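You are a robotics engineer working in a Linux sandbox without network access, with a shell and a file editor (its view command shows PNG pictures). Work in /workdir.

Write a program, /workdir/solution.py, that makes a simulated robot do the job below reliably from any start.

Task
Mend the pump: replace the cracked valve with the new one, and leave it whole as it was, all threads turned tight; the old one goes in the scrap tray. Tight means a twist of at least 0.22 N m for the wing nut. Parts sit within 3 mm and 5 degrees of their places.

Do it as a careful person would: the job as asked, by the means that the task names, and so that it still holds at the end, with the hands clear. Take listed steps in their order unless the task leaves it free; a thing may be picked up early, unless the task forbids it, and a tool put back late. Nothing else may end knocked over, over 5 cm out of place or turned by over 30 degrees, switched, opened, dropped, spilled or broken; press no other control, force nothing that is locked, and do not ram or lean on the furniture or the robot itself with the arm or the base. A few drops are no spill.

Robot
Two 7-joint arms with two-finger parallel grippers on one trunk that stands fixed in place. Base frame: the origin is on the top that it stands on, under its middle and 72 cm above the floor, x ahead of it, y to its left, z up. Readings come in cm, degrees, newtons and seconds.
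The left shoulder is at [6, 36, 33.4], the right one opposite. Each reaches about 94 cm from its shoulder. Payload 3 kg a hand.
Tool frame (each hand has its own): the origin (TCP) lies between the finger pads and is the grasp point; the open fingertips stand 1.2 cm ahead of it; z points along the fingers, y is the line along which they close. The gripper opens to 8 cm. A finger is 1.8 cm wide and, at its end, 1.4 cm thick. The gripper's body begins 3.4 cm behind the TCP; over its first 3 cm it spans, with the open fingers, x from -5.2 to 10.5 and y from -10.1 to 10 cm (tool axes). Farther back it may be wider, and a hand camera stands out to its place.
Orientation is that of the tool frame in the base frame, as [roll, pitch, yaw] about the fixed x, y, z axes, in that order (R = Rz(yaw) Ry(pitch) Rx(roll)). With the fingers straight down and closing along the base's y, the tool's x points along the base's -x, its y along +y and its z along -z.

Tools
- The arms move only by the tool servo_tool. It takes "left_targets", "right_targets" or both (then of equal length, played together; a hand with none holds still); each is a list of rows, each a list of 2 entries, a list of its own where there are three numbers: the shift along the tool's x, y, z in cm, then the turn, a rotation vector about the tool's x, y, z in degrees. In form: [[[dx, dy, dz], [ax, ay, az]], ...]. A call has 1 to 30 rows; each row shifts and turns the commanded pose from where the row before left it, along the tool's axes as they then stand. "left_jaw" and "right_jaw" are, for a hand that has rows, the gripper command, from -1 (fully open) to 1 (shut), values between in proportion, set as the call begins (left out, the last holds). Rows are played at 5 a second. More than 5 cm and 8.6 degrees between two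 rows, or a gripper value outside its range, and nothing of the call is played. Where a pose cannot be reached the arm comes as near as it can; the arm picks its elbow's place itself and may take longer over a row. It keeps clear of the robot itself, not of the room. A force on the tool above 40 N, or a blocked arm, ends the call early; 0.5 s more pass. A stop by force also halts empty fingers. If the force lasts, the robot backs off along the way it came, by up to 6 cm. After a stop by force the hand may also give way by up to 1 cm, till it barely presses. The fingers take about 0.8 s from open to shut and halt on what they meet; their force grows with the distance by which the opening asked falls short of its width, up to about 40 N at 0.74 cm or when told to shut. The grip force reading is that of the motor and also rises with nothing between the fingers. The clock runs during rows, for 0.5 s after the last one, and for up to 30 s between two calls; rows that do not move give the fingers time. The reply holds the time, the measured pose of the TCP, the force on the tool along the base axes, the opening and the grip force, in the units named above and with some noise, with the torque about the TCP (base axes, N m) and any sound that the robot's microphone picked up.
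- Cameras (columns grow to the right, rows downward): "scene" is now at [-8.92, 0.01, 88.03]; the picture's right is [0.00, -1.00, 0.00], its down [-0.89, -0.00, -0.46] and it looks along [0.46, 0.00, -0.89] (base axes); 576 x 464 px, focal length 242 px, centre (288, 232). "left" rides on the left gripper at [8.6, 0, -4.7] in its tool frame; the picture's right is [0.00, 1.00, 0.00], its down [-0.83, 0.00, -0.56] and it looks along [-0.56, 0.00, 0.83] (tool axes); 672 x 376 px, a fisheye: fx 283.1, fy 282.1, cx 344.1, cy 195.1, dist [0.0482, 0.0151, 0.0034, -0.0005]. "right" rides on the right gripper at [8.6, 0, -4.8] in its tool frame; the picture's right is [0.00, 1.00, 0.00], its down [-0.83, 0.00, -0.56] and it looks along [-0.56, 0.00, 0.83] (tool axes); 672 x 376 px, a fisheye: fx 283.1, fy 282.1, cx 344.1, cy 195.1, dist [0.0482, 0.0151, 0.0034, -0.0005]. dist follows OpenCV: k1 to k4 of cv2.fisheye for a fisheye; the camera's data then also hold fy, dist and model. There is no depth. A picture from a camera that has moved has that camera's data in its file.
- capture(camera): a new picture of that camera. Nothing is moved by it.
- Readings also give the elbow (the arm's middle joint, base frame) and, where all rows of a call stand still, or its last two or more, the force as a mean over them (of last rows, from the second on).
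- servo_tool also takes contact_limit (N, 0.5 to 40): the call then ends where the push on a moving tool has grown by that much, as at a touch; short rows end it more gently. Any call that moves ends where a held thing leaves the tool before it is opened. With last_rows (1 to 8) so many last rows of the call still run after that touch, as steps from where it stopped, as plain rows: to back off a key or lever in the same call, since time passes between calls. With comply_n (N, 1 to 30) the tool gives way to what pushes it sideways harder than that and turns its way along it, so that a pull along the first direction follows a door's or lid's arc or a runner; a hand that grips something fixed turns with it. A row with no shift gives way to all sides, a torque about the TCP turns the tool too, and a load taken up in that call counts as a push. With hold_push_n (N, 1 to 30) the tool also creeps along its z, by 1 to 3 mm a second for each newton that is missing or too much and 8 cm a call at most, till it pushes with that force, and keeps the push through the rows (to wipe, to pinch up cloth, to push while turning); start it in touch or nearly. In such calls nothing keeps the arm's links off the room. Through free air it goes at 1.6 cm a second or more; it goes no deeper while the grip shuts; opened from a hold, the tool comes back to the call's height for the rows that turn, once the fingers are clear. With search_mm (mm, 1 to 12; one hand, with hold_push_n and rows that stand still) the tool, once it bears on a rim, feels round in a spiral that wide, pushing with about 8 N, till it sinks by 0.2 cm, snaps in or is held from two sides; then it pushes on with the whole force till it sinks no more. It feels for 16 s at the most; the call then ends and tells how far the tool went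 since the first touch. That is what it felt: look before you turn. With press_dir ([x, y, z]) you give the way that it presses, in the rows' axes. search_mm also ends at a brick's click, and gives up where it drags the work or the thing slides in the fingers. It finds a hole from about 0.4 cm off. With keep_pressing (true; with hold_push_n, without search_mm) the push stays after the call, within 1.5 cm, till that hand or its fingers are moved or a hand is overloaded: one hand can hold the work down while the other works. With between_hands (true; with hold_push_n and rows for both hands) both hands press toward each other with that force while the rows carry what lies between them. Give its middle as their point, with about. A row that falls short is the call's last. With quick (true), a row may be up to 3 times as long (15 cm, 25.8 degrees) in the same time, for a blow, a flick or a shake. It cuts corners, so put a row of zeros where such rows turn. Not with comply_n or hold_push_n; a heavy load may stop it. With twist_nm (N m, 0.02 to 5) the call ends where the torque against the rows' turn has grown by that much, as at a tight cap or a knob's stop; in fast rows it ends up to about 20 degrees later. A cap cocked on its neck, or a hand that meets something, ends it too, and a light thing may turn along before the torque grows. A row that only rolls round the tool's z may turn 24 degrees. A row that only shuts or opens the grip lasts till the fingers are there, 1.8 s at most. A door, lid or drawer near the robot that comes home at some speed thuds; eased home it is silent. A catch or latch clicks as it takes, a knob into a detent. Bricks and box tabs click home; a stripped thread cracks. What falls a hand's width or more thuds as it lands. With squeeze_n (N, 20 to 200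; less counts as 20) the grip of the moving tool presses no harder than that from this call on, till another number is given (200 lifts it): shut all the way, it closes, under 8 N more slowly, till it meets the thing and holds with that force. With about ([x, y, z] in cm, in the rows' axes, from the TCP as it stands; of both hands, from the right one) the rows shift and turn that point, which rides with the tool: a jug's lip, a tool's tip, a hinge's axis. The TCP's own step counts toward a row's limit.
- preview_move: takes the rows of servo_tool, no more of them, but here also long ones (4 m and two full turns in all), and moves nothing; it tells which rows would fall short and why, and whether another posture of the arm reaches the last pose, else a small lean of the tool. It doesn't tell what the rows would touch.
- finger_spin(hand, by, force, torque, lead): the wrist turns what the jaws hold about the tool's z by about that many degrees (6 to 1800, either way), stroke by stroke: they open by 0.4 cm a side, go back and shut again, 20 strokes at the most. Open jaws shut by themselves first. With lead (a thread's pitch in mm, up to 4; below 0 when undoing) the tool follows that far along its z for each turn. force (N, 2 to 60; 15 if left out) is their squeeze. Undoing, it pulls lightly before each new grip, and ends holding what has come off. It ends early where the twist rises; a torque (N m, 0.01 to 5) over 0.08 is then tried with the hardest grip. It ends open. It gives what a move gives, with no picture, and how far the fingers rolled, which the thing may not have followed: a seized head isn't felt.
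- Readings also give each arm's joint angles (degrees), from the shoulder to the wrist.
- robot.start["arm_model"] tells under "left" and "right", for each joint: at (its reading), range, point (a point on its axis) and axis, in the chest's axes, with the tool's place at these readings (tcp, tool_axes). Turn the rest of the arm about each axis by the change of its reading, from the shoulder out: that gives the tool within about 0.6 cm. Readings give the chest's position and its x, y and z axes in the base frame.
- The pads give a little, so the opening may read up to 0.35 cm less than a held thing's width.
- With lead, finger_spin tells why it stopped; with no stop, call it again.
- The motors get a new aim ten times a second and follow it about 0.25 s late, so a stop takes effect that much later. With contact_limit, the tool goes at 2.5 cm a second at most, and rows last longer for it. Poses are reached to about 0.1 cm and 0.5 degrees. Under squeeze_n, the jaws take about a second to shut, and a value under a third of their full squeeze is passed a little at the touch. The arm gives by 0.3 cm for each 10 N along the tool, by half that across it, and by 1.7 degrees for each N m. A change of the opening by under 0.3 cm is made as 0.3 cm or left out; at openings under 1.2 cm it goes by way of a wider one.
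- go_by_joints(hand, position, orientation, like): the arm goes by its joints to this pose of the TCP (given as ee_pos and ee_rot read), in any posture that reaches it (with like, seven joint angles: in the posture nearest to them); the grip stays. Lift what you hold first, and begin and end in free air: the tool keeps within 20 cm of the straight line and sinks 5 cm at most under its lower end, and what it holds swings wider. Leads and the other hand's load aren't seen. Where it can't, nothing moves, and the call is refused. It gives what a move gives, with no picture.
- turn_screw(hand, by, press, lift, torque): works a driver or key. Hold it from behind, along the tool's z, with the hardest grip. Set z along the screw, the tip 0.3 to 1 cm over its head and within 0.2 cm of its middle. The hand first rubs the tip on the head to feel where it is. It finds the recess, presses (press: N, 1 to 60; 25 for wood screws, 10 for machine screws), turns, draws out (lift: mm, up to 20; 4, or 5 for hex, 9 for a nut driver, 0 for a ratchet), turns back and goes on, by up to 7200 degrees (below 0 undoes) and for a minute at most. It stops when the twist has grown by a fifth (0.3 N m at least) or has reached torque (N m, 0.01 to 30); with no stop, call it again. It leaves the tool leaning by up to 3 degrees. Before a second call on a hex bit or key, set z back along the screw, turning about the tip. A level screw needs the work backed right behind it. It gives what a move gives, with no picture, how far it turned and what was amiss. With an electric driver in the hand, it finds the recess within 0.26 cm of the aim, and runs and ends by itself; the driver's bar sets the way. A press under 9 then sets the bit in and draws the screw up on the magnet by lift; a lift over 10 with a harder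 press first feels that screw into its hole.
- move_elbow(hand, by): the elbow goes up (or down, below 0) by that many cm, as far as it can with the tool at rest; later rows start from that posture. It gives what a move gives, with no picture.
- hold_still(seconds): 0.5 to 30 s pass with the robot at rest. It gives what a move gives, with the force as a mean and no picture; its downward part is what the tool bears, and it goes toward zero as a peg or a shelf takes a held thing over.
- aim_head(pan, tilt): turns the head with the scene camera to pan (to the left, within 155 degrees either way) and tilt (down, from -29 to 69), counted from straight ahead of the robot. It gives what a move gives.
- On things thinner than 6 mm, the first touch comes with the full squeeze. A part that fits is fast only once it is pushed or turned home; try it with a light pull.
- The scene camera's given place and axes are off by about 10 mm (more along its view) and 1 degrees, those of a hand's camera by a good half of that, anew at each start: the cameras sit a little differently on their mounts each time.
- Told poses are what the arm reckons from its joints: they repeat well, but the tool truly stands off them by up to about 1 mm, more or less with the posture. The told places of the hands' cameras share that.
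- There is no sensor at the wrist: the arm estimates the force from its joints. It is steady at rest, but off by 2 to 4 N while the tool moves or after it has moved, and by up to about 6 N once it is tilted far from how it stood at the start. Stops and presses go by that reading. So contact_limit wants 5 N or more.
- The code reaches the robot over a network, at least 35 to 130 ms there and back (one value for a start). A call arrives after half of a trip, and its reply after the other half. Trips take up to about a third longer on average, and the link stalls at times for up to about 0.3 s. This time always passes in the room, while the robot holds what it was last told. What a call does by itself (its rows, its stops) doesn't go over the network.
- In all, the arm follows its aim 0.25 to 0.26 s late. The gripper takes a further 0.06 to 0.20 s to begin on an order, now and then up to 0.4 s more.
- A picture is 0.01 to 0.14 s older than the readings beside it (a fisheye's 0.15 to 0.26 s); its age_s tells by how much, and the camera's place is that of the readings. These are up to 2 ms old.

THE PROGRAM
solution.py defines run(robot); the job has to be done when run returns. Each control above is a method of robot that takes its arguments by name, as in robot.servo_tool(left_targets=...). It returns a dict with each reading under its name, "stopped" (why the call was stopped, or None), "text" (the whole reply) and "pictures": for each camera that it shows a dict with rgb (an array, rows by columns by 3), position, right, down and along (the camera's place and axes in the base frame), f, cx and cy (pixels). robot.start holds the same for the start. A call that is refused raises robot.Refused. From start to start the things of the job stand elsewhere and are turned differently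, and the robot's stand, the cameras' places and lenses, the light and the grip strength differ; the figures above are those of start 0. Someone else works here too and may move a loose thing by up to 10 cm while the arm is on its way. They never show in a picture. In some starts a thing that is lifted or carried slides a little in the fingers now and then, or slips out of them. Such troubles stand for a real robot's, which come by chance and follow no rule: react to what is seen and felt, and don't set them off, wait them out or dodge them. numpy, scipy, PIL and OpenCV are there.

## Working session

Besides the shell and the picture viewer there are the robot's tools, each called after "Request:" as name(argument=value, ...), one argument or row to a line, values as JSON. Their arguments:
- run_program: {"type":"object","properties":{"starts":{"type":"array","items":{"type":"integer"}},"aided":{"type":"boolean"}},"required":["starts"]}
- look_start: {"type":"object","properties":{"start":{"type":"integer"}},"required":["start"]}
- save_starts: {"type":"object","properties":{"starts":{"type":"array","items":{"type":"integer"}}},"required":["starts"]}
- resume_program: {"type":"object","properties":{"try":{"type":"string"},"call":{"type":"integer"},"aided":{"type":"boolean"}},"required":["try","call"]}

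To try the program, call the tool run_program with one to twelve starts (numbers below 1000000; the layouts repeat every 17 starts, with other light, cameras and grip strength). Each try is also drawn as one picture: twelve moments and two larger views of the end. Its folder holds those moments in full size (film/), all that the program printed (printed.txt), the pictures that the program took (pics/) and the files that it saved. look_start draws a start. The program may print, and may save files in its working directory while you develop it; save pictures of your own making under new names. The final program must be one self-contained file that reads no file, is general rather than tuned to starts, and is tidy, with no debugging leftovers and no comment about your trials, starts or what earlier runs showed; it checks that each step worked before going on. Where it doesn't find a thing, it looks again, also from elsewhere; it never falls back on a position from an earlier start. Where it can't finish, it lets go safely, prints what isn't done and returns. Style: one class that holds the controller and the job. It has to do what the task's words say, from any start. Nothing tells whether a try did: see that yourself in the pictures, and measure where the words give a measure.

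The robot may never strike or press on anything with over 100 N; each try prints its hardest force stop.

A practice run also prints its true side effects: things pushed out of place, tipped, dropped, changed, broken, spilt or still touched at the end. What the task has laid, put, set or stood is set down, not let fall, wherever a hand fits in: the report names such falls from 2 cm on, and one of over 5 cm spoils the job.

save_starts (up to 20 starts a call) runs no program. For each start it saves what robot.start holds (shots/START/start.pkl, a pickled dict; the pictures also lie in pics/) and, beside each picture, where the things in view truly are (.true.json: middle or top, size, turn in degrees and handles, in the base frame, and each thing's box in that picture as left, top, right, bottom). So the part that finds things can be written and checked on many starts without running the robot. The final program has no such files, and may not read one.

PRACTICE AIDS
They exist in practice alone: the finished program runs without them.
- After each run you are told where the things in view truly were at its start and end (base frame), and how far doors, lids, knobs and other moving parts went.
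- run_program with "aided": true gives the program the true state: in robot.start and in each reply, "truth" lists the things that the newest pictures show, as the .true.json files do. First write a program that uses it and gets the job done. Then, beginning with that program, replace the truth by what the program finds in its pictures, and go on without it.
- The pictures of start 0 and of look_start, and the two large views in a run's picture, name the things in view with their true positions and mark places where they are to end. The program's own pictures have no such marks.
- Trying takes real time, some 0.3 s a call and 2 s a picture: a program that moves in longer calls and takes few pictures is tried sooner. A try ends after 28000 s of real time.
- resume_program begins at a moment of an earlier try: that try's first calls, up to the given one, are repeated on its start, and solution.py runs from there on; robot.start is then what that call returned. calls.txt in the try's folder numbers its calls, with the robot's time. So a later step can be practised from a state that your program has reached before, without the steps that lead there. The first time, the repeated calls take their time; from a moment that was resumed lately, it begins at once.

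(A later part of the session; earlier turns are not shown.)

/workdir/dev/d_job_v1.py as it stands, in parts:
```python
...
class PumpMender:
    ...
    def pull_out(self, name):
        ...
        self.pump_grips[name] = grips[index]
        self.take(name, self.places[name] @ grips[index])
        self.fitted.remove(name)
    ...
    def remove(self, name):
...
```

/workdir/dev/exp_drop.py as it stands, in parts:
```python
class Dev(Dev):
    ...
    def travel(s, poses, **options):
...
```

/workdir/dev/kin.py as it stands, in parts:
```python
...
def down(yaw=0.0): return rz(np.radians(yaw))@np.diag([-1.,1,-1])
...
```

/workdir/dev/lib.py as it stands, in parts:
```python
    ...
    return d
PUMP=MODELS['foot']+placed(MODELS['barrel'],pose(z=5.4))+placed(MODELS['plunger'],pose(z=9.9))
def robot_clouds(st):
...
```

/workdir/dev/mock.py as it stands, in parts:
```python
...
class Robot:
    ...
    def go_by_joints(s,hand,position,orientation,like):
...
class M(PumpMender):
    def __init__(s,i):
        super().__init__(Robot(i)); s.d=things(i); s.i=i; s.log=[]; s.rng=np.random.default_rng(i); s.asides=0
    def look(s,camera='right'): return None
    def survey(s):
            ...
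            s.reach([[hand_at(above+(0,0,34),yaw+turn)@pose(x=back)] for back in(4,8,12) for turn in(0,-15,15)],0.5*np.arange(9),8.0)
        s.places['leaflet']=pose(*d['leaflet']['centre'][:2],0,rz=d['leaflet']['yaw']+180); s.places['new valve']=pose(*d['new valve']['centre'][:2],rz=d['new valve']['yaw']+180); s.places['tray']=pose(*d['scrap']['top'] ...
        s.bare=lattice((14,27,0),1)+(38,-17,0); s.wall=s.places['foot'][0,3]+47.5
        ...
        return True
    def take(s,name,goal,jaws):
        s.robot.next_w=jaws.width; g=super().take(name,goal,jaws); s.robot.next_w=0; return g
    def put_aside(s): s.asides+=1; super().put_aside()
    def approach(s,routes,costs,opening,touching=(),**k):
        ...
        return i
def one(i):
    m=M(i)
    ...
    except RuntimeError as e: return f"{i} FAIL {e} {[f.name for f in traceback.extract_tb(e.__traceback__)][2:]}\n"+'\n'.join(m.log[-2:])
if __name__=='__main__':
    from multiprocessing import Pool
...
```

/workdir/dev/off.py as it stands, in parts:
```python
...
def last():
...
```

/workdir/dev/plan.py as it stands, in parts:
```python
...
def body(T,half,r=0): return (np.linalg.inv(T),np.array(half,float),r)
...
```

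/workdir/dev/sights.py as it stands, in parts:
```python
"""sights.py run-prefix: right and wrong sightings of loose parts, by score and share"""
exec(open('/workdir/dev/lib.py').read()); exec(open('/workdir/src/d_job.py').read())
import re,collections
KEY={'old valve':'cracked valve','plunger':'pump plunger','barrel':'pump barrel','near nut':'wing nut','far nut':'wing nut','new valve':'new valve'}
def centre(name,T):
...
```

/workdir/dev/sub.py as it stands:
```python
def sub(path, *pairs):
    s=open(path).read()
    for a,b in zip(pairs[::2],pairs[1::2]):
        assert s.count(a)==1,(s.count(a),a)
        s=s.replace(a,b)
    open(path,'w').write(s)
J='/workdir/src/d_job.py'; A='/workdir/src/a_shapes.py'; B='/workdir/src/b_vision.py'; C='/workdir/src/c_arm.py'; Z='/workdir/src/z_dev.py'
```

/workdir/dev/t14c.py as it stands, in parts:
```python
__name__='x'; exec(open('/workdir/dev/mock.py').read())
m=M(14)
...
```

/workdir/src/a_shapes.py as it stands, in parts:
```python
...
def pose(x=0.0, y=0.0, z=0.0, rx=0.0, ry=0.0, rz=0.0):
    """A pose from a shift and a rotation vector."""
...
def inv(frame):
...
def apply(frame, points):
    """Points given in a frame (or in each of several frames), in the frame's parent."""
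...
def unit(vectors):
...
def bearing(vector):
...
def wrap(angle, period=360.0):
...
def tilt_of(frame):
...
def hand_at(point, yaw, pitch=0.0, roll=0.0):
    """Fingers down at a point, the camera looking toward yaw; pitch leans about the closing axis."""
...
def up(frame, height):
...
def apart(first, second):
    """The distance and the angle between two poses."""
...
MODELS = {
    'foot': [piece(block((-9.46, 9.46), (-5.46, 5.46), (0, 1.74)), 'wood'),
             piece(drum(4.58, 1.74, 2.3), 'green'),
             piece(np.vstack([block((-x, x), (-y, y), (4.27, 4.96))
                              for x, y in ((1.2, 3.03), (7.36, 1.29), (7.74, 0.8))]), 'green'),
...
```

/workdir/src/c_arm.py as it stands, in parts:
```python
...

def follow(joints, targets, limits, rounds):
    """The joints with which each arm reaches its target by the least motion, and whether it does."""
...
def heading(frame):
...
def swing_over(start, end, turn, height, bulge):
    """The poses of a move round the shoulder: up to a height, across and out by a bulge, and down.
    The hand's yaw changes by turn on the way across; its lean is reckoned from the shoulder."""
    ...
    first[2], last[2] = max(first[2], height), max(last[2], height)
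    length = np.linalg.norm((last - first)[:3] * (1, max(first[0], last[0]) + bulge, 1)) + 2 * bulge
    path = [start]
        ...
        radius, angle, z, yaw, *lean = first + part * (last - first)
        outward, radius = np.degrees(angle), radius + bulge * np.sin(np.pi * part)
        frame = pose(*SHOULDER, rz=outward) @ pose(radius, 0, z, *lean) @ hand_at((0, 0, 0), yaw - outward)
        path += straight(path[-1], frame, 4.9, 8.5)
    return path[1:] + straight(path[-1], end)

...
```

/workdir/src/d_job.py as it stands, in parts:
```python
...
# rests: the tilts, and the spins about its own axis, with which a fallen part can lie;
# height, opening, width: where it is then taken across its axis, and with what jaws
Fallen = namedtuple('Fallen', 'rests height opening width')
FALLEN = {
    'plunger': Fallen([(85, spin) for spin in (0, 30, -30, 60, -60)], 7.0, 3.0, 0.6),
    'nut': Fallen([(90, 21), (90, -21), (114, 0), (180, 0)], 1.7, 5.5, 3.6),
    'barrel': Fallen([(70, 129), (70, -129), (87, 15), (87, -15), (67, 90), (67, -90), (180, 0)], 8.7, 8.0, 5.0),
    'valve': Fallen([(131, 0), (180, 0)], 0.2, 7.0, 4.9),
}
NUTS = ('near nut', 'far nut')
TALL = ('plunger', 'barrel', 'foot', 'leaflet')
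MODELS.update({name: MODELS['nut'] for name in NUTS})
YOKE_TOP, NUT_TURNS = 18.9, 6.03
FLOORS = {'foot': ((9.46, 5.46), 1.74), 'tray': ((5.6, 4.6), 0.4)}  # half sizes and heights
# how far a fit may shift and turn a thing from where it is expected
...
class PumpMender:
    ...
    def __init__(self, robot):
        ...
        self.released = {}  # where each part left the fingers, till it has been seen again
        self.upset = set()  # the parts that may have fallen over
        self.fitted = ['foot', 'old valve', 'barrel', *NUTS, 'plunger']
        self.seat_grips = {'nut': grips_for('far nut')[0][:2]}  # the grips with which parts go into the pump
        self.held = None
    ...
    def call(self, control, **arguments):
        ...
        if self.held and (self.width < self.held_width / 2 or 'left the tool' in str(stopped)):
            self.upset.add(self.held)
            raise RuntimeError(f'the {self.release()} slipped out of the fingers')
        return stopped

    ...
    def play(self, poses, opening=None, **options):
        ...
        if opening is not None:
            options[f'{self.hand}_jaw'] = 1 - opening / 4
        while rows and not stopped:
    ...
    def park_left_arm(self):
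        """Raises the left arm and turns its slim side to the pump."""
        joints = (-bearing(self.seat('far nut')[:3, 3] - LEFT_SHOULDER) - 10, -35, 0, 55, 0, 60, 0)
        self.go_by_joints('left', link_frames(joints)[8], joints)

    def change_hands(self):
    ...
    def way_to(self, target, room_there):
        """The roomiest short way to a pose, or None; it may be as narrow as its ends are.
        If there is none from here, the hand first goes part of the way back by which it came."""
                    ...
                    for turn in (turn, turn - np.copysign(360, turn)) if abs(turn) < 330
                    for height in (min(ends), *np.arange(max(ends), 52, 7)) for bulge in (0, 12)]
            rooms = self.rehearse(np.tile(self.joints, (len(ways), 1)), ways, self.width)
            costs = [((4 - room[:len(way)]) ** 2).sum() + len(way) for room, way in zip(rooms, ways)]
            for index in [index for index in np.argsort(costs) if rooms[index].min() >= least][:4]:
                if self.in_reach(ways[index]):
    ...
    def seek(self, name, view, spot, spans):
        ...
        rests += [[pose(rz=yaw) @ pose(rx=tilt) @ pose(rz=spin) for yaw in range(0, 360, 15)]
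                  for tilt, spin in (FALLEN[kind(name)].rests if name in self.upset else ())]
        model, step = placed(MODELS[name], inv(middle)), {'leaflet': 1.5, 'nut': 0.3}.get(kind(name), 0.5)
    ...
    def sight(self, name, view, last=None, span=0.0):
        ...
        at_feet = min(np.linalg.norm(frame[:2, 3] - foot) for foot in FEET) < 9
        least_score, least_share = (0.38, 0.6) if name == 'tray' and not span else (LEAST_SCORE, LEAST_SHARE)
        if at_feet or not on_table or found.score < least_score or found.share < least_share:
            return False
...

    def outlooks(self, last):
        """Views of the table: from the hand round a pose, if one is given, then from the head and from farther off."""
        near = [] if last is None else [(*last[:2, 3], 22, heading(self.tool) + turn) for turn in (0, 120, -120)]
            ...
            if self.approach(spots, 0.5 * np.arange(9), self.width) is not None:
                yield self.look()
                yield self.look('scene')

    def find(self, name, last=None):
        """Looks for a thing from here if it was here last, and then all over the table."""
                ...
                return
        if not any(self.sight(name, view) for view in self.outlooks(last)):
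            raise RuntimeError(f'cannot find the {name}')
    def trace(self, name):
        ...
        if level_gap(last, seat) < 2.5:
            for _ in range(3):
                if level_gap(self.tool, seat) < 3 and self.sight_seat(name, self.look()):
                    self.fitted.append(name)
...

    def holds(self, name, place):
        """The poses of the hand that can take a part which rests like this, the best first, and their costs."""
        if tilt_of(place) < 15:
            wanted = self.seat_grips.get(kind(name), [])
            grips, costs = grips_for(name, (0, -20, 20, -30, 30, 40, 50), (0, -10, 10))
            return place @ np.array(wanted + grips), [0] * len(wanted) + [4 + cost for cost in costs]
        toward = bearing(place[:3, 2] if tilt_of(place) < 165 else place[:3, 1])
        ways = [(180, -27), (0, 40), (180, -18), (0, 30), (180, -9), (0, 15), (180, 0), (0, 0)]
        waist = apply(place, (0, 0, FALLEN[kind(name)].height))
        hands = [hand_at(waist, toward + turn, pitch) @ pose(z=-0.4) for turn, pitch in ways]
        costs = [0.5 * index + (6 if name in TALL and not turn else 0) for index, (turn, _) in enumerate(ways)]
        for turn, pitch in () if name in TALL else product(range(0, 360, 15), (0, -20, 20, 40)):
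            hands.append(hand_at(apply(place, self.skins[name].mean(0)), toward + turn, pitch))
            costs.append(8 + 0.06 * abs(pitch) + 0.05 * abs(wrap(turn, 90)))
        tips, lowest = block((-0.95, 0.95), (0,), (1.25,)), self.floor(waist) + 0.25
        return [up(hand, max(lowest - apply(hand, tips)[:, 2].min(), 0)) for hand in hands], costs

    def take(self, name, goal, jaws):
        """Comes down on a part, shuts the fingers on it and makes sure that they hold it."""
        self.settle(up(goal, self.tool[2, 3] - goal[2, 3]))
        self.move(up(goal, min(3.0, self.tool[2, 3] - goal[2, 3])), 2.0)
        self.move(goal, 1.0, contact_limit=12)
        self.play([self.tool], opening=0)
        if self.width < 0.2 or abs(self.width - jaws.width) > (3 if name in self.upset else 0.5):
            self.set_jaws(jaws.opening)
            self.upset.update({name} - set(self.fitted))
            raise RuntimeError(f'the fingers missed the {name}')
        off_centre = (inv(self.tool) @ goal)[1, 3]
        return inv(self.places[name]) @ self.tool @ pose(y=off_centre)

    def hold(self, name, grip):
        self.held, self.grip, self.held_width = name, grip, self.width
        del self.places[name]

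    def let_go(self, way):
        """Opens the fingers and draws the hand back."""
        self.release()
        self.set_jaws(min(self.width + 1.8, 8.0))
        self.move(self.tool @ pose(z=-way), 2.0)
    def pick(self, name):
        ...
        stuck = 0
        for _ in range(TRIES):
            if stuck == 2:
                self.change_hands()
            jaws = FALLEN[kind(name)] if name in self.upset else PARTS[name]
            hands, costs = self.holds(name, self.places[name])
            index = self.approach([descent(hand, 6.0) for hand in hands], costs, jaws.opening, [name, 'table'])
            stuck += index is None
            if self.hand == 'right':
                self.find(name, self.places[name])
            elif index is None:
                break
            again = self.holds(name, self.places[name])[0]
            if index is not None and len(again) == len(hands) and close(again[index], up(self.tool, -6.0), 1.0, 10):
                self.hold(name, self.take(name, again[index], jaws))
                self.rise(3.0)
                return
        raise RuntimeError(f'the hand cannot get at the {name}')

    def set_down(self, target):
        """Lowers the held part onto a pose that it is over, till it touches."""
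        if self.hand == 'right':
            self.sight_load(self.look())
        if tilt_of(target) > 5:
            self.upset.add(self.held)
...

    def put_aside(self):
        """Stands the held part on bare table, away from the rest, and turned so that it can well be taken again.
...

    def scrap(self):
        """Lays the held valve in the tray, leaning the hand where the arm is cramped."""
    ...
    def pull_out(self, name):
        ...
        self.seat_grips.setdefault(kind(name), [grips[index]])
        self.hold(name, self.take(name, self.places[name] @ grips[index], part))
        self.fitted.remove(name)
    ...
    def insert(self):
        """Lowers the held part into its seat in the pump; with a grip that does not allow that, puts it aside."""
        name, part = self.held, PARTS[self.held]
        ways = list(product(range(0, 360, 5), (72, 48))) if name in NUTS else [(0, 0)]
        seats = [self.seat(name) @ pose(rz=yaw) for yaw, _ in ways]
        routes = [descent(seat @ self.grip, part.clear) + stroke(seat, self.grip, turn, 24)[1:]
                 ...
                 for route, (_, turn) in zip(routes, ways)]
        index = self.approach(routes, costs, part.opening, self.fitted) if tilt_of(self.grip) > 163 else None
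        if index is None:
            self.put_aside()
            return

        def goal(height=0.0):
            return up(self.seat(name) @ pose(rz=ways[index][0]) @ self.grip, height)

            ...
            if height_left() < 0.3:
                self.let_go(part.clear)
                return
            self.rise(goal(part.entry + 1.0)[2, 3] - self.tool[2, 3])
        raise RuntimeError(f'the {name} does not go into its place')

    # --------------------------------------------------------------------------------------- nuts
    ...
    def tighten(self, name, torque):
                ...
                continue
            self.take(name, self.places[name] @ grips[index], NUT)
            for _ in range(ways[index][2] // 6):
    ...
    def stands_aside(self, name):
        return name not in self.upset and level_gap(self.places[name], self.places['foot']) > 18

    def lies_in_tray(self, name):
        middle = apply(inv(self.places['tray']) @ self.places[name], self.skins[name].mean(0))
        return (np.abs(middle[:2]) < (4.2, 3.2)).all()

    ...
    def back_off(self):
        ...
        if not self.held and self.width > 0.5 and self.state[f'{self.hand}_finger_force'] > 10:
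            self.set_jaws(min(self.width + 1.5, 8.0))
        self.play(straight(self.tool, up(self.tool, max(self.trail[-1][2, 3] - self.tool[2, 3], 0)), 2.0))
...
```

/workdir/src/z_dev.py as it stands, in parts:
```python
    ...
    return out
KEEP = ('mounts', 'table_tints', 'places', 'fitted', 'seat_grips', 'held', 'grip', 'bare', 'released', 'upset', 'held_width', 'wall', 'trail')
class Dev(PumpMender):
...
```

```bash
cd /workdir; cat > /tmp/p.py <<'E'
exec(open('/workdir/dev/sub.py').read())
sub(A,"""    'foot': [piece(block((-9.46, 9.46), (-5.46, 5.46), (0, 1.74)), 'wood'),
             piece(drum(4.58, 1.74, 2.3), 'green'),
""","""    'board': [piece(block((-9.46, 9.46), (-5.46, 5.46), (0, 1.74)), 'wood')],
    'foot': [piece(drum(4.58, 1.74, 2.3), 'green'),
""")
sub(C,'''    """The poses of a move round the shoulder: up to a height, across and out by a bulge, and down.''',
'''    """The poses of a move round the shoulder: up to a height, across with a bulge ahead, and down.''',
"max(first[0], last[0]) + bulge, 1))","max(first[0], last[0]), 1))",
"""        outward, radius = np.degrees(angle), radius + bulge * np.sin(np.pi * part)
        frame = pose(*SHOULDER, rz=outward) @ pose(radius, 0, z, *lean) @ hand_at((0, 0, 0), yaw - outward)
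        path += straight(path[-1], frame, 4.9, 8.5)
""","""        outward = np.degrees(angle)
        frame = pose(*SHOULDER, rz=outward) @ pose(radius, 0, z, *lean) @ hand_at((0, 0, 0), yaw - outward)
        path += straight(path[-1], pose(x=bulge * np.sin(np.pi * part)) @ frame, 4.9, 8.5)
""",
"""def follow(joints""",'''def tips_height(hand):
    """The height of the lowest corner of the fingertips."""
    return apply(hand, [(-0.95, 0, 1.2), (0.95, 0, 1.2)])[:, 2].min()


def body_height(hand):
    """The height of the lowest point of the hand's body."""
    return (apply(hand, BALL_CENTRE)[:, 2] - BALL_RADIUS)[BALL_LINK == 8].min()


def follow(joints''')
sub(J,
"""# height, opening, width: where it is then taken across its axis, and with what jaws
Fallen = namedtuple('Fallen', 'rests height opening width')
FALLEN = {
    'plunger': Fallen([(85, spin) for spin in (0, 30, -30, 60, -60)], 7.0, 3.0, 0.6),
    'nut': Fallen([(90, 21), (90, -21), (114, 0), (180, 0)], 1.7, 5.5, 3.6),
    'barrel': Fallen([(70, 129), (70, -129), (87, 15), (87, -15), (67, 90), (67, -90), (180, 0)], 8.7, 8.0, 5.0),
    'valve': Fallen([(131, 0), (180, 0)], 0.2, 7.0, 4.9),
}
""","""# waists: for each tilt, points at which it can be taken otherwise; opening: of the jaws over the table
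Loose = namedtuple('Loose', 'rests waists opening')
LOOSE = {
    'plunger': Loose([(85, spin) for spin in (0, 30, -30, 60, -60)], {0: [], 85: [(0, 0, 7.0)]}, 4.5),
    'nut': Loose([(90, 21), (90, -21), (114, 0), (180, 0)],
                 {0: [(0, 0, 1.1)], 100: [(0, 0, 1.7)], 180: [(0, 0, 0.8)]}, 5.5),
    'barrel': Loose([(70, 129), (70, -129), (87, 15), (87, -15), (180, 0)],
                    {0: [], 70: [(0, 0, 12.9), (0, 0, 3.5)], 87: [(0, 5.3, 12.2), (0, 0, 3.5)], 180: [(0, 0, 1.2)]}, 8.0),
    'valve': Loose([(131, 0), (180, 0)], {0: [], 150: [(0, 0, 0.2)]}, 7.0),
}
""",
"TALL = ('plunger', 'barrel', 'foot', 'leaflet')","BIG = ('plunger', 'barrel', 'board', 'foot', 'leaflet')",
"FLOORS = {'foot':","FLOORS = {'board':",
"self.fitted = ['foot',","self.fitted = ['board', 'foot',",
"""        self.upset = set()  # the parts that may have fallen over
""","""        self.upset = set()  # the parts that may have fallen over
        self.slipped = set()  # the parts that fell and have not been taken again
""",
"""            self.upset.add(self.held)
            raise RuntimeError(f'the {self.release()} slipped""","""            self.upset.add(self.held)
            self.slipped.add(self.held)
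            raise RuntimeError(f'the {self.release()} slipped""",
"= 1 - opening / 4","= 1 - min(opening, 8.0) / 4",
"self.set_jaws(min(self.width + 1.8, 8.0))","self.set_jaws(self.width + 1.8)",
"self.set_jaws(min(self.width + 1.5, 8.0))","self.set_jaws(self.width + 1.5)",
'''        """Raises the left arm and turns its slim side to the pump."""
        joints = (-bearing(self.seat('far nut')[:3, 3] - LEFT_SHOULDER) - 10, -35, 0, 55, 0, 60, 0)
        self.go_by_joints('left', link_frames(joints)[8], joints)
''','''        """Draws the left arm in, raises it and turns its slim side to the pump."""
        turn = -bearing(self.seat('far nut')[:3, 3] - LEFT_SHOULDER) - 10
        for joints in ((0, -50, 0, 140, 0, 90, 0), (turn, -35, 0, 55, 0, 60, 0)):
            self.go_by_joints('left', link_frames(joints)[8], joints)
''',
"for height in (min(ends), *np.arange(max(ends), 52, 7)) for bulge in (0, 12)]","for height in (min(ends), *np.arange(max(ends), 52, 7)) for bulge in (0, 10, 20)]",
"""            costs = [((4 - room[:len(way)]) ** 2).sum() + len(way) for room, way in zip(rooms, ways)]
""","""            costs = [((4 - room[:len(way)]) ** 2).sum() + len(way) + 4 * bool(self.held) * np.max(way, 0)[2, 3]
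                     for room, way in zip(rooms, ways)]
""",
'''"""The roomiest short way to a pose, or None; it may be as narrow as its ends are.''','''"""The roomiest short way to a pose, a low one with a load, or None; it may be as narrow as its ends are.''',
"FALLEN[kind(name)].rests if name in self.upset","LOOSE[kind(name)].rests if name in self.upset",
"""        least_score, least_share = (0.38, 0.6) if name == 'tray' and not span else (LEAST_SCORE, LEAST_SHARE)
""","""        least_score, least_share = ((0.25, 0.65) if name in self.upset else (0.38, 0.6) if name == 'tray' and not span
                                    else (LEAST_SCORE, LEAST_SHARE))
""",
'''    def outlooks(self, last):
        """Views of the table: from the hand round a pose, if one is given, then from the head and from farther off."""''',
'''    def outlooks(self, name, last):
        """Views of the table: from the hand round a pose, if one is given, and then from farther off.
        The head's camera helps, except with a fallen part, for which it is too coarse."""''',
"""                yield self.look()
                yield self.look('scene')
""","""                yield self.look()
                if name not in self.upset:
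                    yield self.look('scene')
""","self.outlooks(last)","self.outlooks(name, last)",
"""        return name not in self.upset and level_gap""","""        return name not in self.upset | self.slipped and level_gap""",
"        return (np.abs(middle[:2]) < (4.2, 3.2)).all()","        return name not in self.slipped and (np.abs(middle[:2]) < (4.2, 3.2)).all()",
"""        del self.places[name]

""","""        self.slipped.discard(name)
        del self.places[name]

""",
"self.take(name, self.places[name] @ grips[index], part)","self.take(name, self.places[name] @ grips[index])",
"self.take(name, self.places[name] @ grips[index], NUT)","self.take(name, self.places[name] @ grips[index])",
)
s=open(J).read()
def between(a,b,new):
    global s
    i=s.index(a); j=s.index(b,i); s=s[:i]+new+s[j:]
between("    def holds(self","    def hold(self",'''    def holds(self, name, place):
        """The poses of the hand that can take a part which rests like this, and their costs.
        A lying part is best taken from the side of its top, so that it can then be stood up."""
        hands, costs, tilt = [], [], tilt_of(place)
        if tilt < 15:
            wanted = self.seat_grips.get(kind(name), [])
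            grips, leans = grips_for(name, (0, -20, 20, -30, 30, 40, 50), (0,) if name in NUTS else (0, -10, 10))
            hands, costs = list(place @ np.array(wanted + grips)), [0] * len(wanted) + [4 + lean for lean in leans]
        waists = min(LOOSE[kind(name)].waists.items(), key=lambda item: abs(item[0] - tilt))[1]
        turns = (0, 180) if name in BIG and tilt < 165 else range(0, 360, 15)
        for waist, turn, pitch in product(waists, turns, (-25, -15, 0, 15, 30, 45, 55, 65)):
            hand = hand_at(apply(place, waist), bearing(place[:3, 2]) + turn, pitch) @ pose(z=-0.4)
            hands.append(up(hand, max(self.floor(hand[:3, 3]) - tips_height(hand), 0)))
            grip = inv(place) @ hand
            costs.append(12 + 0.3 * (180 - tilt_of(grip)) - 4 * grip[2, 0] + 10 * abs(grip[2, 1]))
        return hands, costs

    def take(self, name, goal, back=(0, 0, 1)):
        """Comes to a part from above or from that side, shuts the fingers on it and makes sure that they hold it."""
        back, opening = np.array(back), self.width
        start = pose(*back * (back @ (self.tool - goal)[:3, 3])) @ goal
        self.settle(start)
        self.move(pose(*back * 3) @ goal, 2.0)
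        stopped = self.play(straight(self.tool, goal, 1.0), contact_limit=12)
        if close(self.tool, goal, 0.4 if stopped else 1.0, 4):
            self.play([self.tool], opening=0)
            if abs(self.width - PARTS[name].width) < 0.5 or name not in self.fitted and self.width > 0.2:
                return inv(self.places[name]) @ self.tool @ pose(y=(inv(self.tool) @ goal)[1, 3])
        self.set_jaws(opening)
        self.move(start, 2.0)
        self.upset.update({name} - set(self.fitted))
        raise RuntimeError(f'the fingers missed the {name}')

''')
between("            jaws = FALLEN[kind(name)] if","        raise RuntimeError(f'the hand cannot get at",'''            hands, costs = self.holds(name, self.places[name])
            index = self.approach([[hand @ pose(z=-rest) for rest in (6, 3, 0)] for hand in hands], costs,
                                  LOOSE[kind(name)].opening, [name, 'table'])
            if self.hand == 'right':
                self.find(name, self.places[name])
            elif index is None:
                break
            if index is None:
                stuck += 1
                continue
            aim = self.tool @ pose(z=6)
            near = [hand for hand, cost in zip(*self.holds(name, self.places[name]))
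                    if cost < costs[index] + 2 and close(hand, aim, 1.0, 10)]
            if near:
                goal = min(near, key=lambda hand: apart(hand, aim)[1])
                self.hold(name, self.take(name, goal, -goal[:3, 2]))
                self.rise(3.0)
                return
''')
between("    def put_aside(self","    def scrap(self",'''    def stances(self):
        """The most upright poses in which the held part can be left at the origin. Where the hand cannot lean far
        enough, a big part is laid down, and a small one is let go at a tilt from which it may tip onto its foot."""
        name, lean = self.held, 180 - tilt_of(self.grip)
        if name in BIG:
            turns = [pose(rx=tilt) @ pose(rz=spin) for tilt, spin in [(0, 0), *LOOSE[name].rests]]
        else:
            axis = unit(np.cross(self.grip[:3, 2], (0, 0, -1)))
            turns = [pose(0, 0, 0, *angle * axis) for angle in np.arange(0, lean + 1, 5)]
        stances = [self.resting(name, turn, (0, 0, 0)) for turn in turns]
        lifts = [max(0.4 - body_height(stance @ self.grip), -tips_height(stance @ self.grip), 0) for stance in stances]
        return [up(stance, lift) for stance, lift in zip(stances, lifts) if lift < 1.2][:1 if lean < 15 else 5]

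    def put_aside(self):
        """Stands the held part on bare table, away from the rest, and turned so that it can well be taken again."""
        name, spots = self.held, self.bare
        costs = 0.1 * np.linalg.norm(spots[:, :2] - PARTS[name].aside, axis=1)
        costs += 2 * ((31 if name in BIG else 36) - np.linalg.norm(spots - SHOULDER, axis=1)).clip(0)
        costs += 2 * (spots[:, 0] + 15 - self.wall).clip(0)
        for other, place in self.places.items():
            wanted = 22 if name in BIG or other in BIG else 12 if other == 'tray' else 8
            costs = costs + (wanted - np.linalg.norm(spots[:, :2] - place[:2, 3], axis=1)).clip(0)
        best = np.argsort(costs)[:200:12]
        targets, totals = [], []
        for stance, yaw in product(self.stances(), range(0, 360, 20)):
            turned = [pose(*spots[index], rz=yaw) @ stance for index in best]
            hands, prices = self.holds(name, turned[0])
            targets += turned
            totals += list(costs[best] + 0.3 * tilt_of(stance) + wrist_strain(hands[np.argmin(prices)])
                           + 0.005 * abs(wrap(heading(turned[0] @ self.grip) - heading(self.tool))))
        self.set_down(targets[self.reach(self.routes_down(targets, 4.0), totals, self.width, ['table'])])

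''')
s=s.replace('TALL','BIG')
open(J,'w').write(s)
sub(J,"""        index = self.approach(routes, costs, part.opening, self.fitted) if tilt_of(self.grip) > 163 else None
        if index is None:
            self.put_aside()
            return

        def goal""","""        proper = (name not in self.upset and abs(self.held_width - part.width) < 0.5 and tilt_of(self.grip) > 163
                  and any(close(self.grip, grip, 1.0, 17) for grip in grips_for(name)[0]))
        index = self.approach(routes, costs, part.opening, self.fitted) if proper else None
        if index is None or not self.lower(seats[index]):
            self.put_aside()

    def lower(self, seat):
        \"\"\"Lowers the held part, by sight and by touch, into the seat that it is over; says whether it went in.\"\"\"
        part, in_pump = PARTS[self.held], inv(self.places['foot']) @ seat

        def goal""",
"return up(self.seat(name) @ pose(rz=ways[index][0]) @ self.grip, height)","return up(self.places['foot'] @ in_pump @ self.grip, height)",
"""        for _ in range(TRIES):
            self.move(goal(part.entry + 1.0), 2.0)""","""        for _ in range(3):
            self.move(goal(part.entry + 1.0), 2.0)""",
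"""                self.let_go(part.clear)
                return
""","""                self.let_go(part.clear)
                return True
""",
"""        raise RuntimeError(f'the {name} does not go into its place')
""","""        self.move(goal(part.clear), 2.0)
        return False
""",
'''"""Lowers the held part into its seat in the pump; with a grip that does not allow that, puts it aside."""''',
'''"""Puts the held part into the pump; with a grip that does not allow that, puts it aside to take it anew."""''',
"""        ways = list(product(range(0, 360, 5), (72, 48))) if name in NUTS else [(0, 0)]
""","""        ways = list(product(range(0, 360, 5), (72, 48))) if name in NUTS else [(0, 0)]
""")
sub(Z,"'upset', 'held_width'","'upset', 'slipped', 'held_width'")
sub('/workdir/dev/mock.py',"FALLEN[","LOOSE[","""    def take(s,name,goal,jaws):
        s.robot.next_w=jaws.width; g=super().take(name,goal,jaws)""","""    def travel(s,poses,**k):
        if s.held: s.high[s.held]=max(s.high.get(s.held,0),round(np.max(poses,0)[2,3]))
        super().travel(poses,**k)
    def take(s,name,goal,*a):
        s.robot.next_w=PARTS[name].width; g=super().take(name,goal,*a)""","s.asides=0","s.asides=0; s.high={}","""cpu {time.process_time():.0f}\"""","""high {list(m.high.values())} cpu {time.process_time():.0f}\"""")
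sub('/workdir/dev/lib.py',"PUMP=MODELS['foot']+","PUMP=MODELS['board']+MODELS['foot']+")
E
python /tmp/p.py && grep -n "FALLEN" src/*.py; export OMP_NUM_THREADS=1; python dev/mock.py $(seq 0 16)
```

```text
multiprocessing.pool.RemoteTraceback: 
"""
Traceback (most recent call last):
  File "/workdir/dev/mock.py", line 78, in one
    for w,f in m.steps(): f()
                          ~^^
  File "<string>", line 1414, in bring
  File "<string>", line 1267, in insert
  File "/workdir/dev/mock.py", line 64, in put_aside
    def put_aside(s): s.asides+=1; super().put_aside()
                                   ~~~~~~~~~~~~~~~~~^^
  File "<string>", line 1216, in put_aside
ValueError: attempt to get argmin of an empty sequence
"""

The above exception was the direct cause of the following exception:

Traceback (most recent call last):
  File "/workdir/dev/mock.py", line 84, in <module>
    for r in (Pool(2,maxtasksperchild=1).map(one,ids,1) if len(ids)>1 else map(one,ids)): print(r)
              ~~~~~~~~~~~~~~~~~~~~~~~~~~~~~~^^^^^^^^^^^
ValueError: attempt to get argmin of an empty sequence
```

```bash
cd /workdir; cat > /tmp/p.py <<'E'
exec(open('/workdir/dev/sub.py').read())
sub(J,"# waists: for each tilt, points at which it can be taken otherwise;","# waists: up to each tilt, the points at which it can be taken in a makeshift grip;",
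"{0: [], 85: [(0, 0, 7.0)]}","{15: [], 180: [(0, 0, 7.0)]}",
"{0: [(0, 0, 1.1)], 100: [(0, 0, 1.7)], 180:","{15: [(0, 0, 1.1)], 150: [(0, 0, 1.7)], 180:",
"{0: [], 70: [(0, 0, 12.9), (0, 0, 3.5)], 87: [","{15: [], 78: [(0, 0, 12.9), (0, 0, 3.5)], 150: [",
"{0: [], 150: [(0, 0, 0.2)]}","{15: [], 180: [(0, 0, 0.2)]}",
"min(LOOSE[kind(name)].waists.items(), key=lambda item: abs(item[0] - tilt))[1]","next(points for limit, points in LOOSE[kind(name)].waists.items() if tilt <= limit)",
"hands, prices = self.holds(name, turned[0])","hands, prices = self.holds(name, turned[0] if tilt_of(stance) > 60 else pose(*spots[best[0]], rz=yaw))")
E
python /tmp/p.py; export OMP_NUM_THREADS=1; python dev/mock.py $(seq 0 16) 2>&1 | tail -30
```

```text
0 ok 514 worst 0.9 reposes 29 qmax3 24 asides 5 none [] high [37, 25, 25, 35, 24, 24] cpu 24
1 ok 502 worst 0.1 reposes 32 qmax3 23 asides 4 none [] high [37, 25, 25, 35, 24, 24] cpu 20
2 ok 503 worst 0.9 reposes 32 qmax3 24 asides 4 none [] high [37, 25, 25, 35, 24, 24] cpu 21
3 ok 486 worst 0.9 reposes 27 qmax3 24 asides 4 none [] high [37, 25, 25, 35, 24, 24] cpu 20
4 ok 481 worst 0.4 reposes 26 qmax3 20 asides 4 none [] high [37, 25, 25, 35, 24, 24] cpu 21
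5 ok 506 worst 0.5 reposes 33 qmax3 20 asides 4 none [] high [37, 25, 25, 35, 24, 24] cpu 20
6 ok 506 worst 0.9 reposes 33 qmax3 24 asides 4 none [] high [37, 25, 25, 35, 24, 24] cpu 20
7 ok 503 worst 0.9 reposes 27 qmax3 22 asides 5 none ['insert'] high [37, 25, 25, 35, 24, 24] cpu 23
8 ok 516 worst 0.9 reposes 33 qmax3 24 asides 5 none ['insert'] high [37, 25, 25, 35, 24, 24] cpu 22
9 ok 501 worst 0.6 reposes 30 qmax3 24 asides 4 none [] high [37, 25, 25, 35, 24, 24] cpu 20
10 ok 516 worst 0.9 reposes 31 qmax3 24 asides 5 none ['insert'] high [37, 25, 25, 35, 24, 24] cpu 22
11 ok 472 worst 0.9 reposes 22 qmax3 25 asides 4 none [] high [37, 25, 25, 35, 24, 24] cpu 20
12 ok 476 worst 0.9 reposes 21 qmax3 22 asides 4 none [] high [37, 25, 25, 35, 24, 24] cpu 21
13 ok 518 worst 0.7 reposes 29 qmax3 25 asides 5 none [] high [37, 25, 25, 35, 24, 24] cpu 26
14 ok 545 worst 0.3 reposes 32 qmax3 25 asides 6 none ['pick', 'pick', 'insert'] high [37, 25, 25, 35, 24, 41] cpu 32
15 ok 485 worst 0.9 reposes 26 qmax3 23 asides 4 none [] high [37, 25, 25, 35, 24, 24] cpu 21
16 ok 521 worst 0.9 reposes 34 qmax3 24 asides 5 none ['insert'] high [37, 25, 25, 35, 24, 24] cpu 23
```

```bash
cd /workdir; cat > dev/mockfall.py <<'E'
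"""mockfall.py part n: planning of the recovery from random rests"""
import sys
exec(open('/workdir/dev/mock.py').read().split("def one(i)")[0])
ORDER=['plunger','near nut','far nut','barrel','old valve']
def one(a):
    name,k=a; rng=np.random.default_rng(k); m=M(k%17); m.survey(); m.log=[]
    for n in ORDER[:ORDER.index(name)+1] if name in ORDER else ORDER:
        m.fitted.remove(n); m.places[n]=pose(*PARTS[n].aside,0)@pose(x=-4*(n=='near nut'),y=-7*(n=='near nut'))
    if name=='new valve': m.places['old valve']=m.places['tray']
    rest=LOOSE[kind(name)].rests[k%len(LOOSE[kind(name)].rests)]; m.places.pop(name); tree=m.surface()
    while True:
        spot=(*(m.places['foot'][:2,3]+rng.uniform((0,-30),(32,8))),0); T=m.resting(name,pose(rz=rng.uniform(0,360))@pose(rx=rest[0])@pose(rz=rest[1]),spot); P=apply(T,m.skins[name])
        if tree.query(P)[0].min()>.5 and MAST_SURFACE.query(P)[0].min()>.5 and m.floor(np.array(spot))==0: break
    m.places[name]=T; m.upset.add(name); m.slipped.add(name); m.trail=[m.tool]; t0=m.robot.t; seq=[]
    let_go=m.let_go
    def lg(w): seq.append(f'{tilt_of(m.tool@inv(m.grip)):.0f}'); let_go(w)
    m.let_go=lg
    head=f'{name} {k} rest {rest} at {np.round(spot[:2]-m.places["foot"][:2,3])} top {bearing(T[:3,2]):.0f}'
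    try:
        m.bring(name,m.stands_aside,m.put_aside); return f'ok {head} {seq} {m.robot.t-t0:.0f}s'
    except RuntimeError as e: return f'FAIL {head} {seq} {e} | '+' | '.join(l.split('NONE')[1] for l in m.log if 'NONE' in l)[:80]
if __name__=='__main__':
    from multiprocessing import Pool
    ks=range(int(sys.argv[2])) if len(sys.argv)==3 else [int(x) for x in sys.argv[2:] if x!='-v']
    for r in Pool(2,maxtasksperchild=1).map(one,[(sys.argv[1].replace('_',' '),k) for k in ks],1): print(r)
E
export OMP_NUM_THREADS=1; time python dev/mockfall.py barrel 30 2>&1 | tail -32
```

```text
ok barrel 0 rest (70, 129) at [ 27. -29.] top 173 ['0'] 24s
ok barrel 1 rest (70, -129) at [ 30. -18.] top 62 ['0'] 17s
ok barrel 2 rest (87, 15) at [14. -5.] top 62 ['0'] 21s
ok barrel 3 rest (87, -15) at [14. -8.] top 176 ['0'] 18s
ok barrel 4 rest (180, 0) at [ 30. -11.] top -99 ['180', '87', '0'] 81s
FAIL barrel 5 rest (70, 129) at [26.  1.] top 96 ['70', '70', '70', '70', '70'] the barrel does not stay where it is put | 
ok barrel 6 rest (70, -129) at [ 17. -17.] top 43 ['0'] 17s
ok barrel 7 rest (87, 15) at [20.  4.] top -171 ['0'] 18s
ok barrel 8 rest (87, -15) at [25.  3.] top 51 ['87', '0'] 56s
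ok barrel 9 rest (180, 0) at [25. -3.] top -120 ['180', '87', '0'] 81s
ok barrel 10 rest (70, 129) at [ 31. -22.] top -152 ['0'] 44s
ok barrel 11 rest (70, -129) at [ 20. -16.] top 94 ['0'] 16s
ok barrel 12 rest (87, 15) at [  6. -17.] top -7 ['0'] 25s
ok barrel 13 rest (87, -15) at [  8. -27.] top -109 ['87', '0'] 80s
ok barrel 14 rest (180, 0) at [28. -6.] top 107 ['180', '180', '87', '0'] 96s
ok barrel 15 rest (70, 129) at [ 23. -17.] top 75 ['0'] 15s
ok barrel 16 rest (70, -129) at [ 18. -14.] top -56 ['0'] 22s
ok barrel 17 rest (87, 15) at [ 27. -24.] top 111 ['0'] 25s
ok barrel 18 rest (87, -15) at [ 29. -25.] top 45 ['0'] 19s
ok barrel 19 rest (180, 0) at [  2. -18.] top 169 ['180', '87', '0'] 61s
ok barrel 20 rest (70, 129) at [ 25. -23.] top 179 ['0'] 42s
ok barrel 21 rest (70, -129) at [25. -7.] top 166 ['0'] 30s
ok barrel 22 rest (87, 15) at [18. -7.] top -72 ['0'] 33s
ok barrel 23 rest (87, -15) at [22. -6.] top -44 ['0'] 20s
ok barrel 24 rest (180, 0) at [ 11. -15.] top 117 ['180', '87', '0'] 64s
ok barrel 25 rest (70, 129) at [  5. -30.] top -12 ['0'] 21s
ok barrel 26 rest (70, -129) at [ 16. -21.] top -66 ['0'] 22s
ok barrel 27 rest (87, 15) at [ 30. -15.] top -25 ['0'] 25s
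ok barrel 28 rest (87, -15) at [27.  4.] top -174 ['0'] 33s
ok barrel 29 rest (180, 0) at [  8. -25.] top -83 ['180', '87', '0'] 51s
real	1m31.390s
user	2m41.844s
sys	0m3.573s
```

```bash
cd /workdir; export OMP_NUM_THREADS=1; python dev/mockfall.py barrel 5 -v 2>&1 | tail -12 | cut -c1-170; for p in near_nut old_valve plunger; do python dev/mockfall.py $p 24 2>&1 | awk '/^ok/{n++; s=s" "$(NF-1)$NF} !/^ok/{print} END{print n, s}' | cut -c1-600; done
```

```text
   survey     None      [13.7 11.4 34. ] yaw 115->115 lean [-0.  0.] room 4.0 q [ 67. -12.  13. 131.   3.  61. -37.] t 15 cpu 0.3
   pick       None      [38.   9.3  4. ] yaw 96->96 lean [ -0. -25.] room 0.6 q [  45.   21.   11.  134.   64.   14. -103.] t 18 cpu 0.3
   put_aside  barrel    [ 39.5 -25.6   4. ] yaw 50->50 lean [ -0. -25.] room 2.8 q [  22.    6.    1.  158.  117.   12. -142.] t 26 cpu 1.9
   pick       None      [ 39.5 -25.6   4. ] yaw 50->50 lean [ -0. -25.] room 0.6 q [  21.   -1.    0.  163.  111.   13. -138.] t 32 cpu 2.2
   put_aside  barrel    [ 39.5 -25.6   4. ] yaw 50->50 lean [  0. -25.] room 2.8 q [  21.    6.    2.  158.  117.   12. -142.] t 38 cpu 1.4
   pick       None      [ 39.5 -25.6   4. ] yaw 50->50 lean [ -0. -25.] room 0.6 q [  19.   -1.    2.  163.  111.   13. -138.] t 44 cpu 1.6
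   put_aside  barrel    [ 39.5 -25.6   4. ] yaw 50->50 lean [  0. -25.] room 2.8 q [  19.    6.    4.  157.  117.   12. -143.] t 49 cpu 1.4
   pick       None      [ 39.5 -25.6   4. ] yaw 50->50 lean [ -0. -25.] room 0.6 q [  17.   -1.    4.  163.  111.   13. -138.] t 56 cpu 1.6
   put_aside  barrel    [ 39.5 -25.6   4. ] yaw 50->50 lean [  0. -25.] room 2.8 q [  17.    6.    6.  157.  117.   12. -143.] t 61 cpu 1.7
   pick       None      [ 39.5 -25.6   4. ] yaw 50->50 lean [ -0. -25.] room 0.6 q [  15.   -1.    6.  163.  111.   13. -138.] t 67 cpu 1.8
   put_aside  barrel    [ 39.5 -25.6   4. ] yaw 50->50 lean [  0. -25.] room 2.8 q [  15.    6.    8.  157.  118.   12. -143.] t 73 cpu 1.5
FAIL barrel 5 rest (70, 129) at [26.  1.] top 96 ['70', '70', '70', '70', '70'] the barrel does not stay where it is put | 
FAIL near nut 19 rest (180, 0) at [13.  5.] top 9 [] the hand cannot get at the near nut |  best room -0.9 |  best room -0.9 |  best room -0.8
23  ['10']55s ['10']23s ['35']18s '10']36s ['10']42s ['35']20s ['35']21s '35']43s ['20']19s ['25']31s ['35']18s '35']42s ['10']17s ['10']21s '10']41s '20']54s ['10']18s ['25']28s '10']33s ['10']32s ['20']27s ['35']19s '10']43s
FAIL old valve 17 rest (180, 0) at [ 27. -24.] top 111 ['95', '95', '80', '80', '80'] the old valve does not stay where it is put | 
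FAIL old valve 21 rest (180, 0) at [ 22. -23.] top 152 [] the hand cannot get at the old valve |  best room -1.0 |  best room -1.0 |  best room -1.0
22  '50']47s '65']67s ['50']18s '60']39s ['70']27s '50']40s ['50']18s '50']44s ['50']19s '50']48s ['70']19s '50']46s ['50']28s '50']45s ['60']23s '50']48s ['50']16s ['50']18s '50']41s ['50']17s ['50']22s '50']43s
FAIL plunger 8 rest (85, 60) at [25.  3.] top 51 ['85', '85', '85', '85', '85'] the plunger does not stay where it is put | 
FAIL plunger 18 rest (85, 60) at [20. -6.] top -45 [] the hand cannot get at the plunger |  best room -1.6 |  best room -1.6 |  best room -1.6
22  ['0']22s ['0']23s ['0']20s '0']63s ['0']26s '0']43s ['0']19s ['0']22s '0']42s ['0']17s '0']47s ['0']18s ['0']20s '0']42s ['0']24s ['0']16s ['0']26s '0']55s ['0']16s ['0']22s ['0']20s ['0']18s
```

```bash
cd /workdir; cat > /tmp/p.py <<'E'
exec(open('/workdir/dev/sub.py').read())
s=open(J).read()
i=s.index("            turned = [pose(*spots[index], rz=yaw) @ stance"); j=s.index("        self.set_down(targets[self.reach(self.routes_down(targets, 4.0)")
s=s[:i]+'''            turned = [pose(*spots[index], rz=yaw) @ stance for index in best]
            swing = abs(wrap(heading(turned[0] @ self.grip) - heading(self.tool)))
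            if tilt_of(stance) > 60:  # a leaning hand reaches best from the side, and it did not as the part lay
                trouble = 8 * abs(turned[0][:3, 2] @ unit(spots[best[0]] - SHOULDER)) + 6 * (swing < 40)
            else:
                trouble = wrist_strain(self.holds(name, pose(*spots[best[0]], rz=yaw))[0][0]) + 0.005 * swing
            targets += turned
            totals += list(costs[best] + 0.3 * tilt_of(stance) + trouble)
'''+s[j:]
open(J,'w').write(s)
E
python /tmp/p.py; export OMP_NUM_THREADS=1; for p in barrel near_nut new_valve plunger; do python dev/mockfall.py $p 40 2>&1 | awk '/^ok/{n++; s=s" "$(NF-1)$NF} !/^ok/{print} END{print n, s}' | tr -d "'" | cut -c1-500; done
```

```text
FAIL barrel 4 rest (180, 0) at [ 30. -11.] top -99 [180, 180, 180, 180, 180] the barrel does not stay where it is put | 
FAIL barrel 34 rest (180, 0) at [ 24. -23.] top -137 [180, 180, 180, 180, 180] the barrel does not stay where it is put | 
FAIL barrel 36 rest (70, -129) at [  5. -18.] top 57 [] the hand cannot get at the barrel |  best room -0.7 |  best room -0.7 |  best room -0.7
37  [0]24s [0]17s [0]21s [0]18s 0]65s [0]17s [0]18s 0]56s 0]71s [0]44s [0]16s [0]25s 0]45s 0]71s [0]15s [0]22s [0]25s [0]19s 0]85s [0]42s [0]30s [0]33s [0]20s 0]83s [0]21s [0]22s [0]25s [0]33s 0]75s [0]26s [0]42s [0]19s [0]27s [0]17s [0]25s [0]42s 0]81s
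FAIL near nut 19 rest (180, 0) at [13.  5.] top 9 [] the hand cannot get at the near nut |  best room -0.9 |  best room -0.9 |  best room -0.8
39  [10]55s [10]23s [35]18s 20]62s [10]42s [35]20s [35]21s 25]75s [20]19s [25]31s [35]18s 10]61s [10]17s [10]21s 10]41s 25]60s [10]18s [25]28s 10]33s [10]32s [20]27s [35]19s 25]53s 10]55s [10]20s [35]36s 10]67s [10]19s [10]18s [35]20s 25]66s [25]18s [20]22s [35]34s 10]72s [35]19s [10]18s 10]47s 25]54s
FAIL new valve 1 rest (180, 0) at [ 30. -18.] top 62 [100, 120, 85, 95, 100] the new valve does not stay where it is put | 
FAIL new valve 21 rest (180, 0) at [ 22. -23.] top 152 [] the hand cannot get at the new valve |  best room -1.0 |  best room -1.0 |  best room -1.0
FAIL new valve 31 rest (180, 0) at [ 29. -27.] top 152 [] the hand cannot get at the new valve |  best room -1.1 |  best room -1.1 |  best room -1.1
37  55]66s [65]18s 50]56s 75]93s 50]40s [50]18s 50]48s [50]18s 50]51s [70]18s 50]47s [50]28s 50]49s [60]23s 50]55s [50]16s 50]86s [50]32s 50]51s [50]17s [50]16s 50]44s [60]23s 50]44s [60]24s 50]49s [50]20s 50]44s [50]19s [55]21s 50]49s [50]46s 70]93s [60]31s 60]54s [50]31s 50]52s
FAIL plunger 18 rest (85, 60) at [20. -6.] top -45 [] the hand cannot get at the plunger |  best room -1.6 |  best room -1.6 |  best room -1.6
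FAIL plunger 32 rest (85, -30) at [10. -4.] top -100 [] the hand cannot get at the plunger |  best room -1.5 |  best room -1.5 |  best room -1.8
38  [0]22s [0]23s [0]20s 0]70s [0]26s 0]62s [0]19s [0]22s 0]61s 0]48s [0]17s 0]60s [0]18s [0]20s 0]48s [0]24s [0]16s [0]26s 0]67s [0]16s [0]22s [0]20s [0]18s 0]61s [0]55s [0]17s [0]16s [0]19s [0]17s [0]25s [0]19s [0]18s 0]67s [0]31s [0]34s [0]24s 0]59s [0]19s
```

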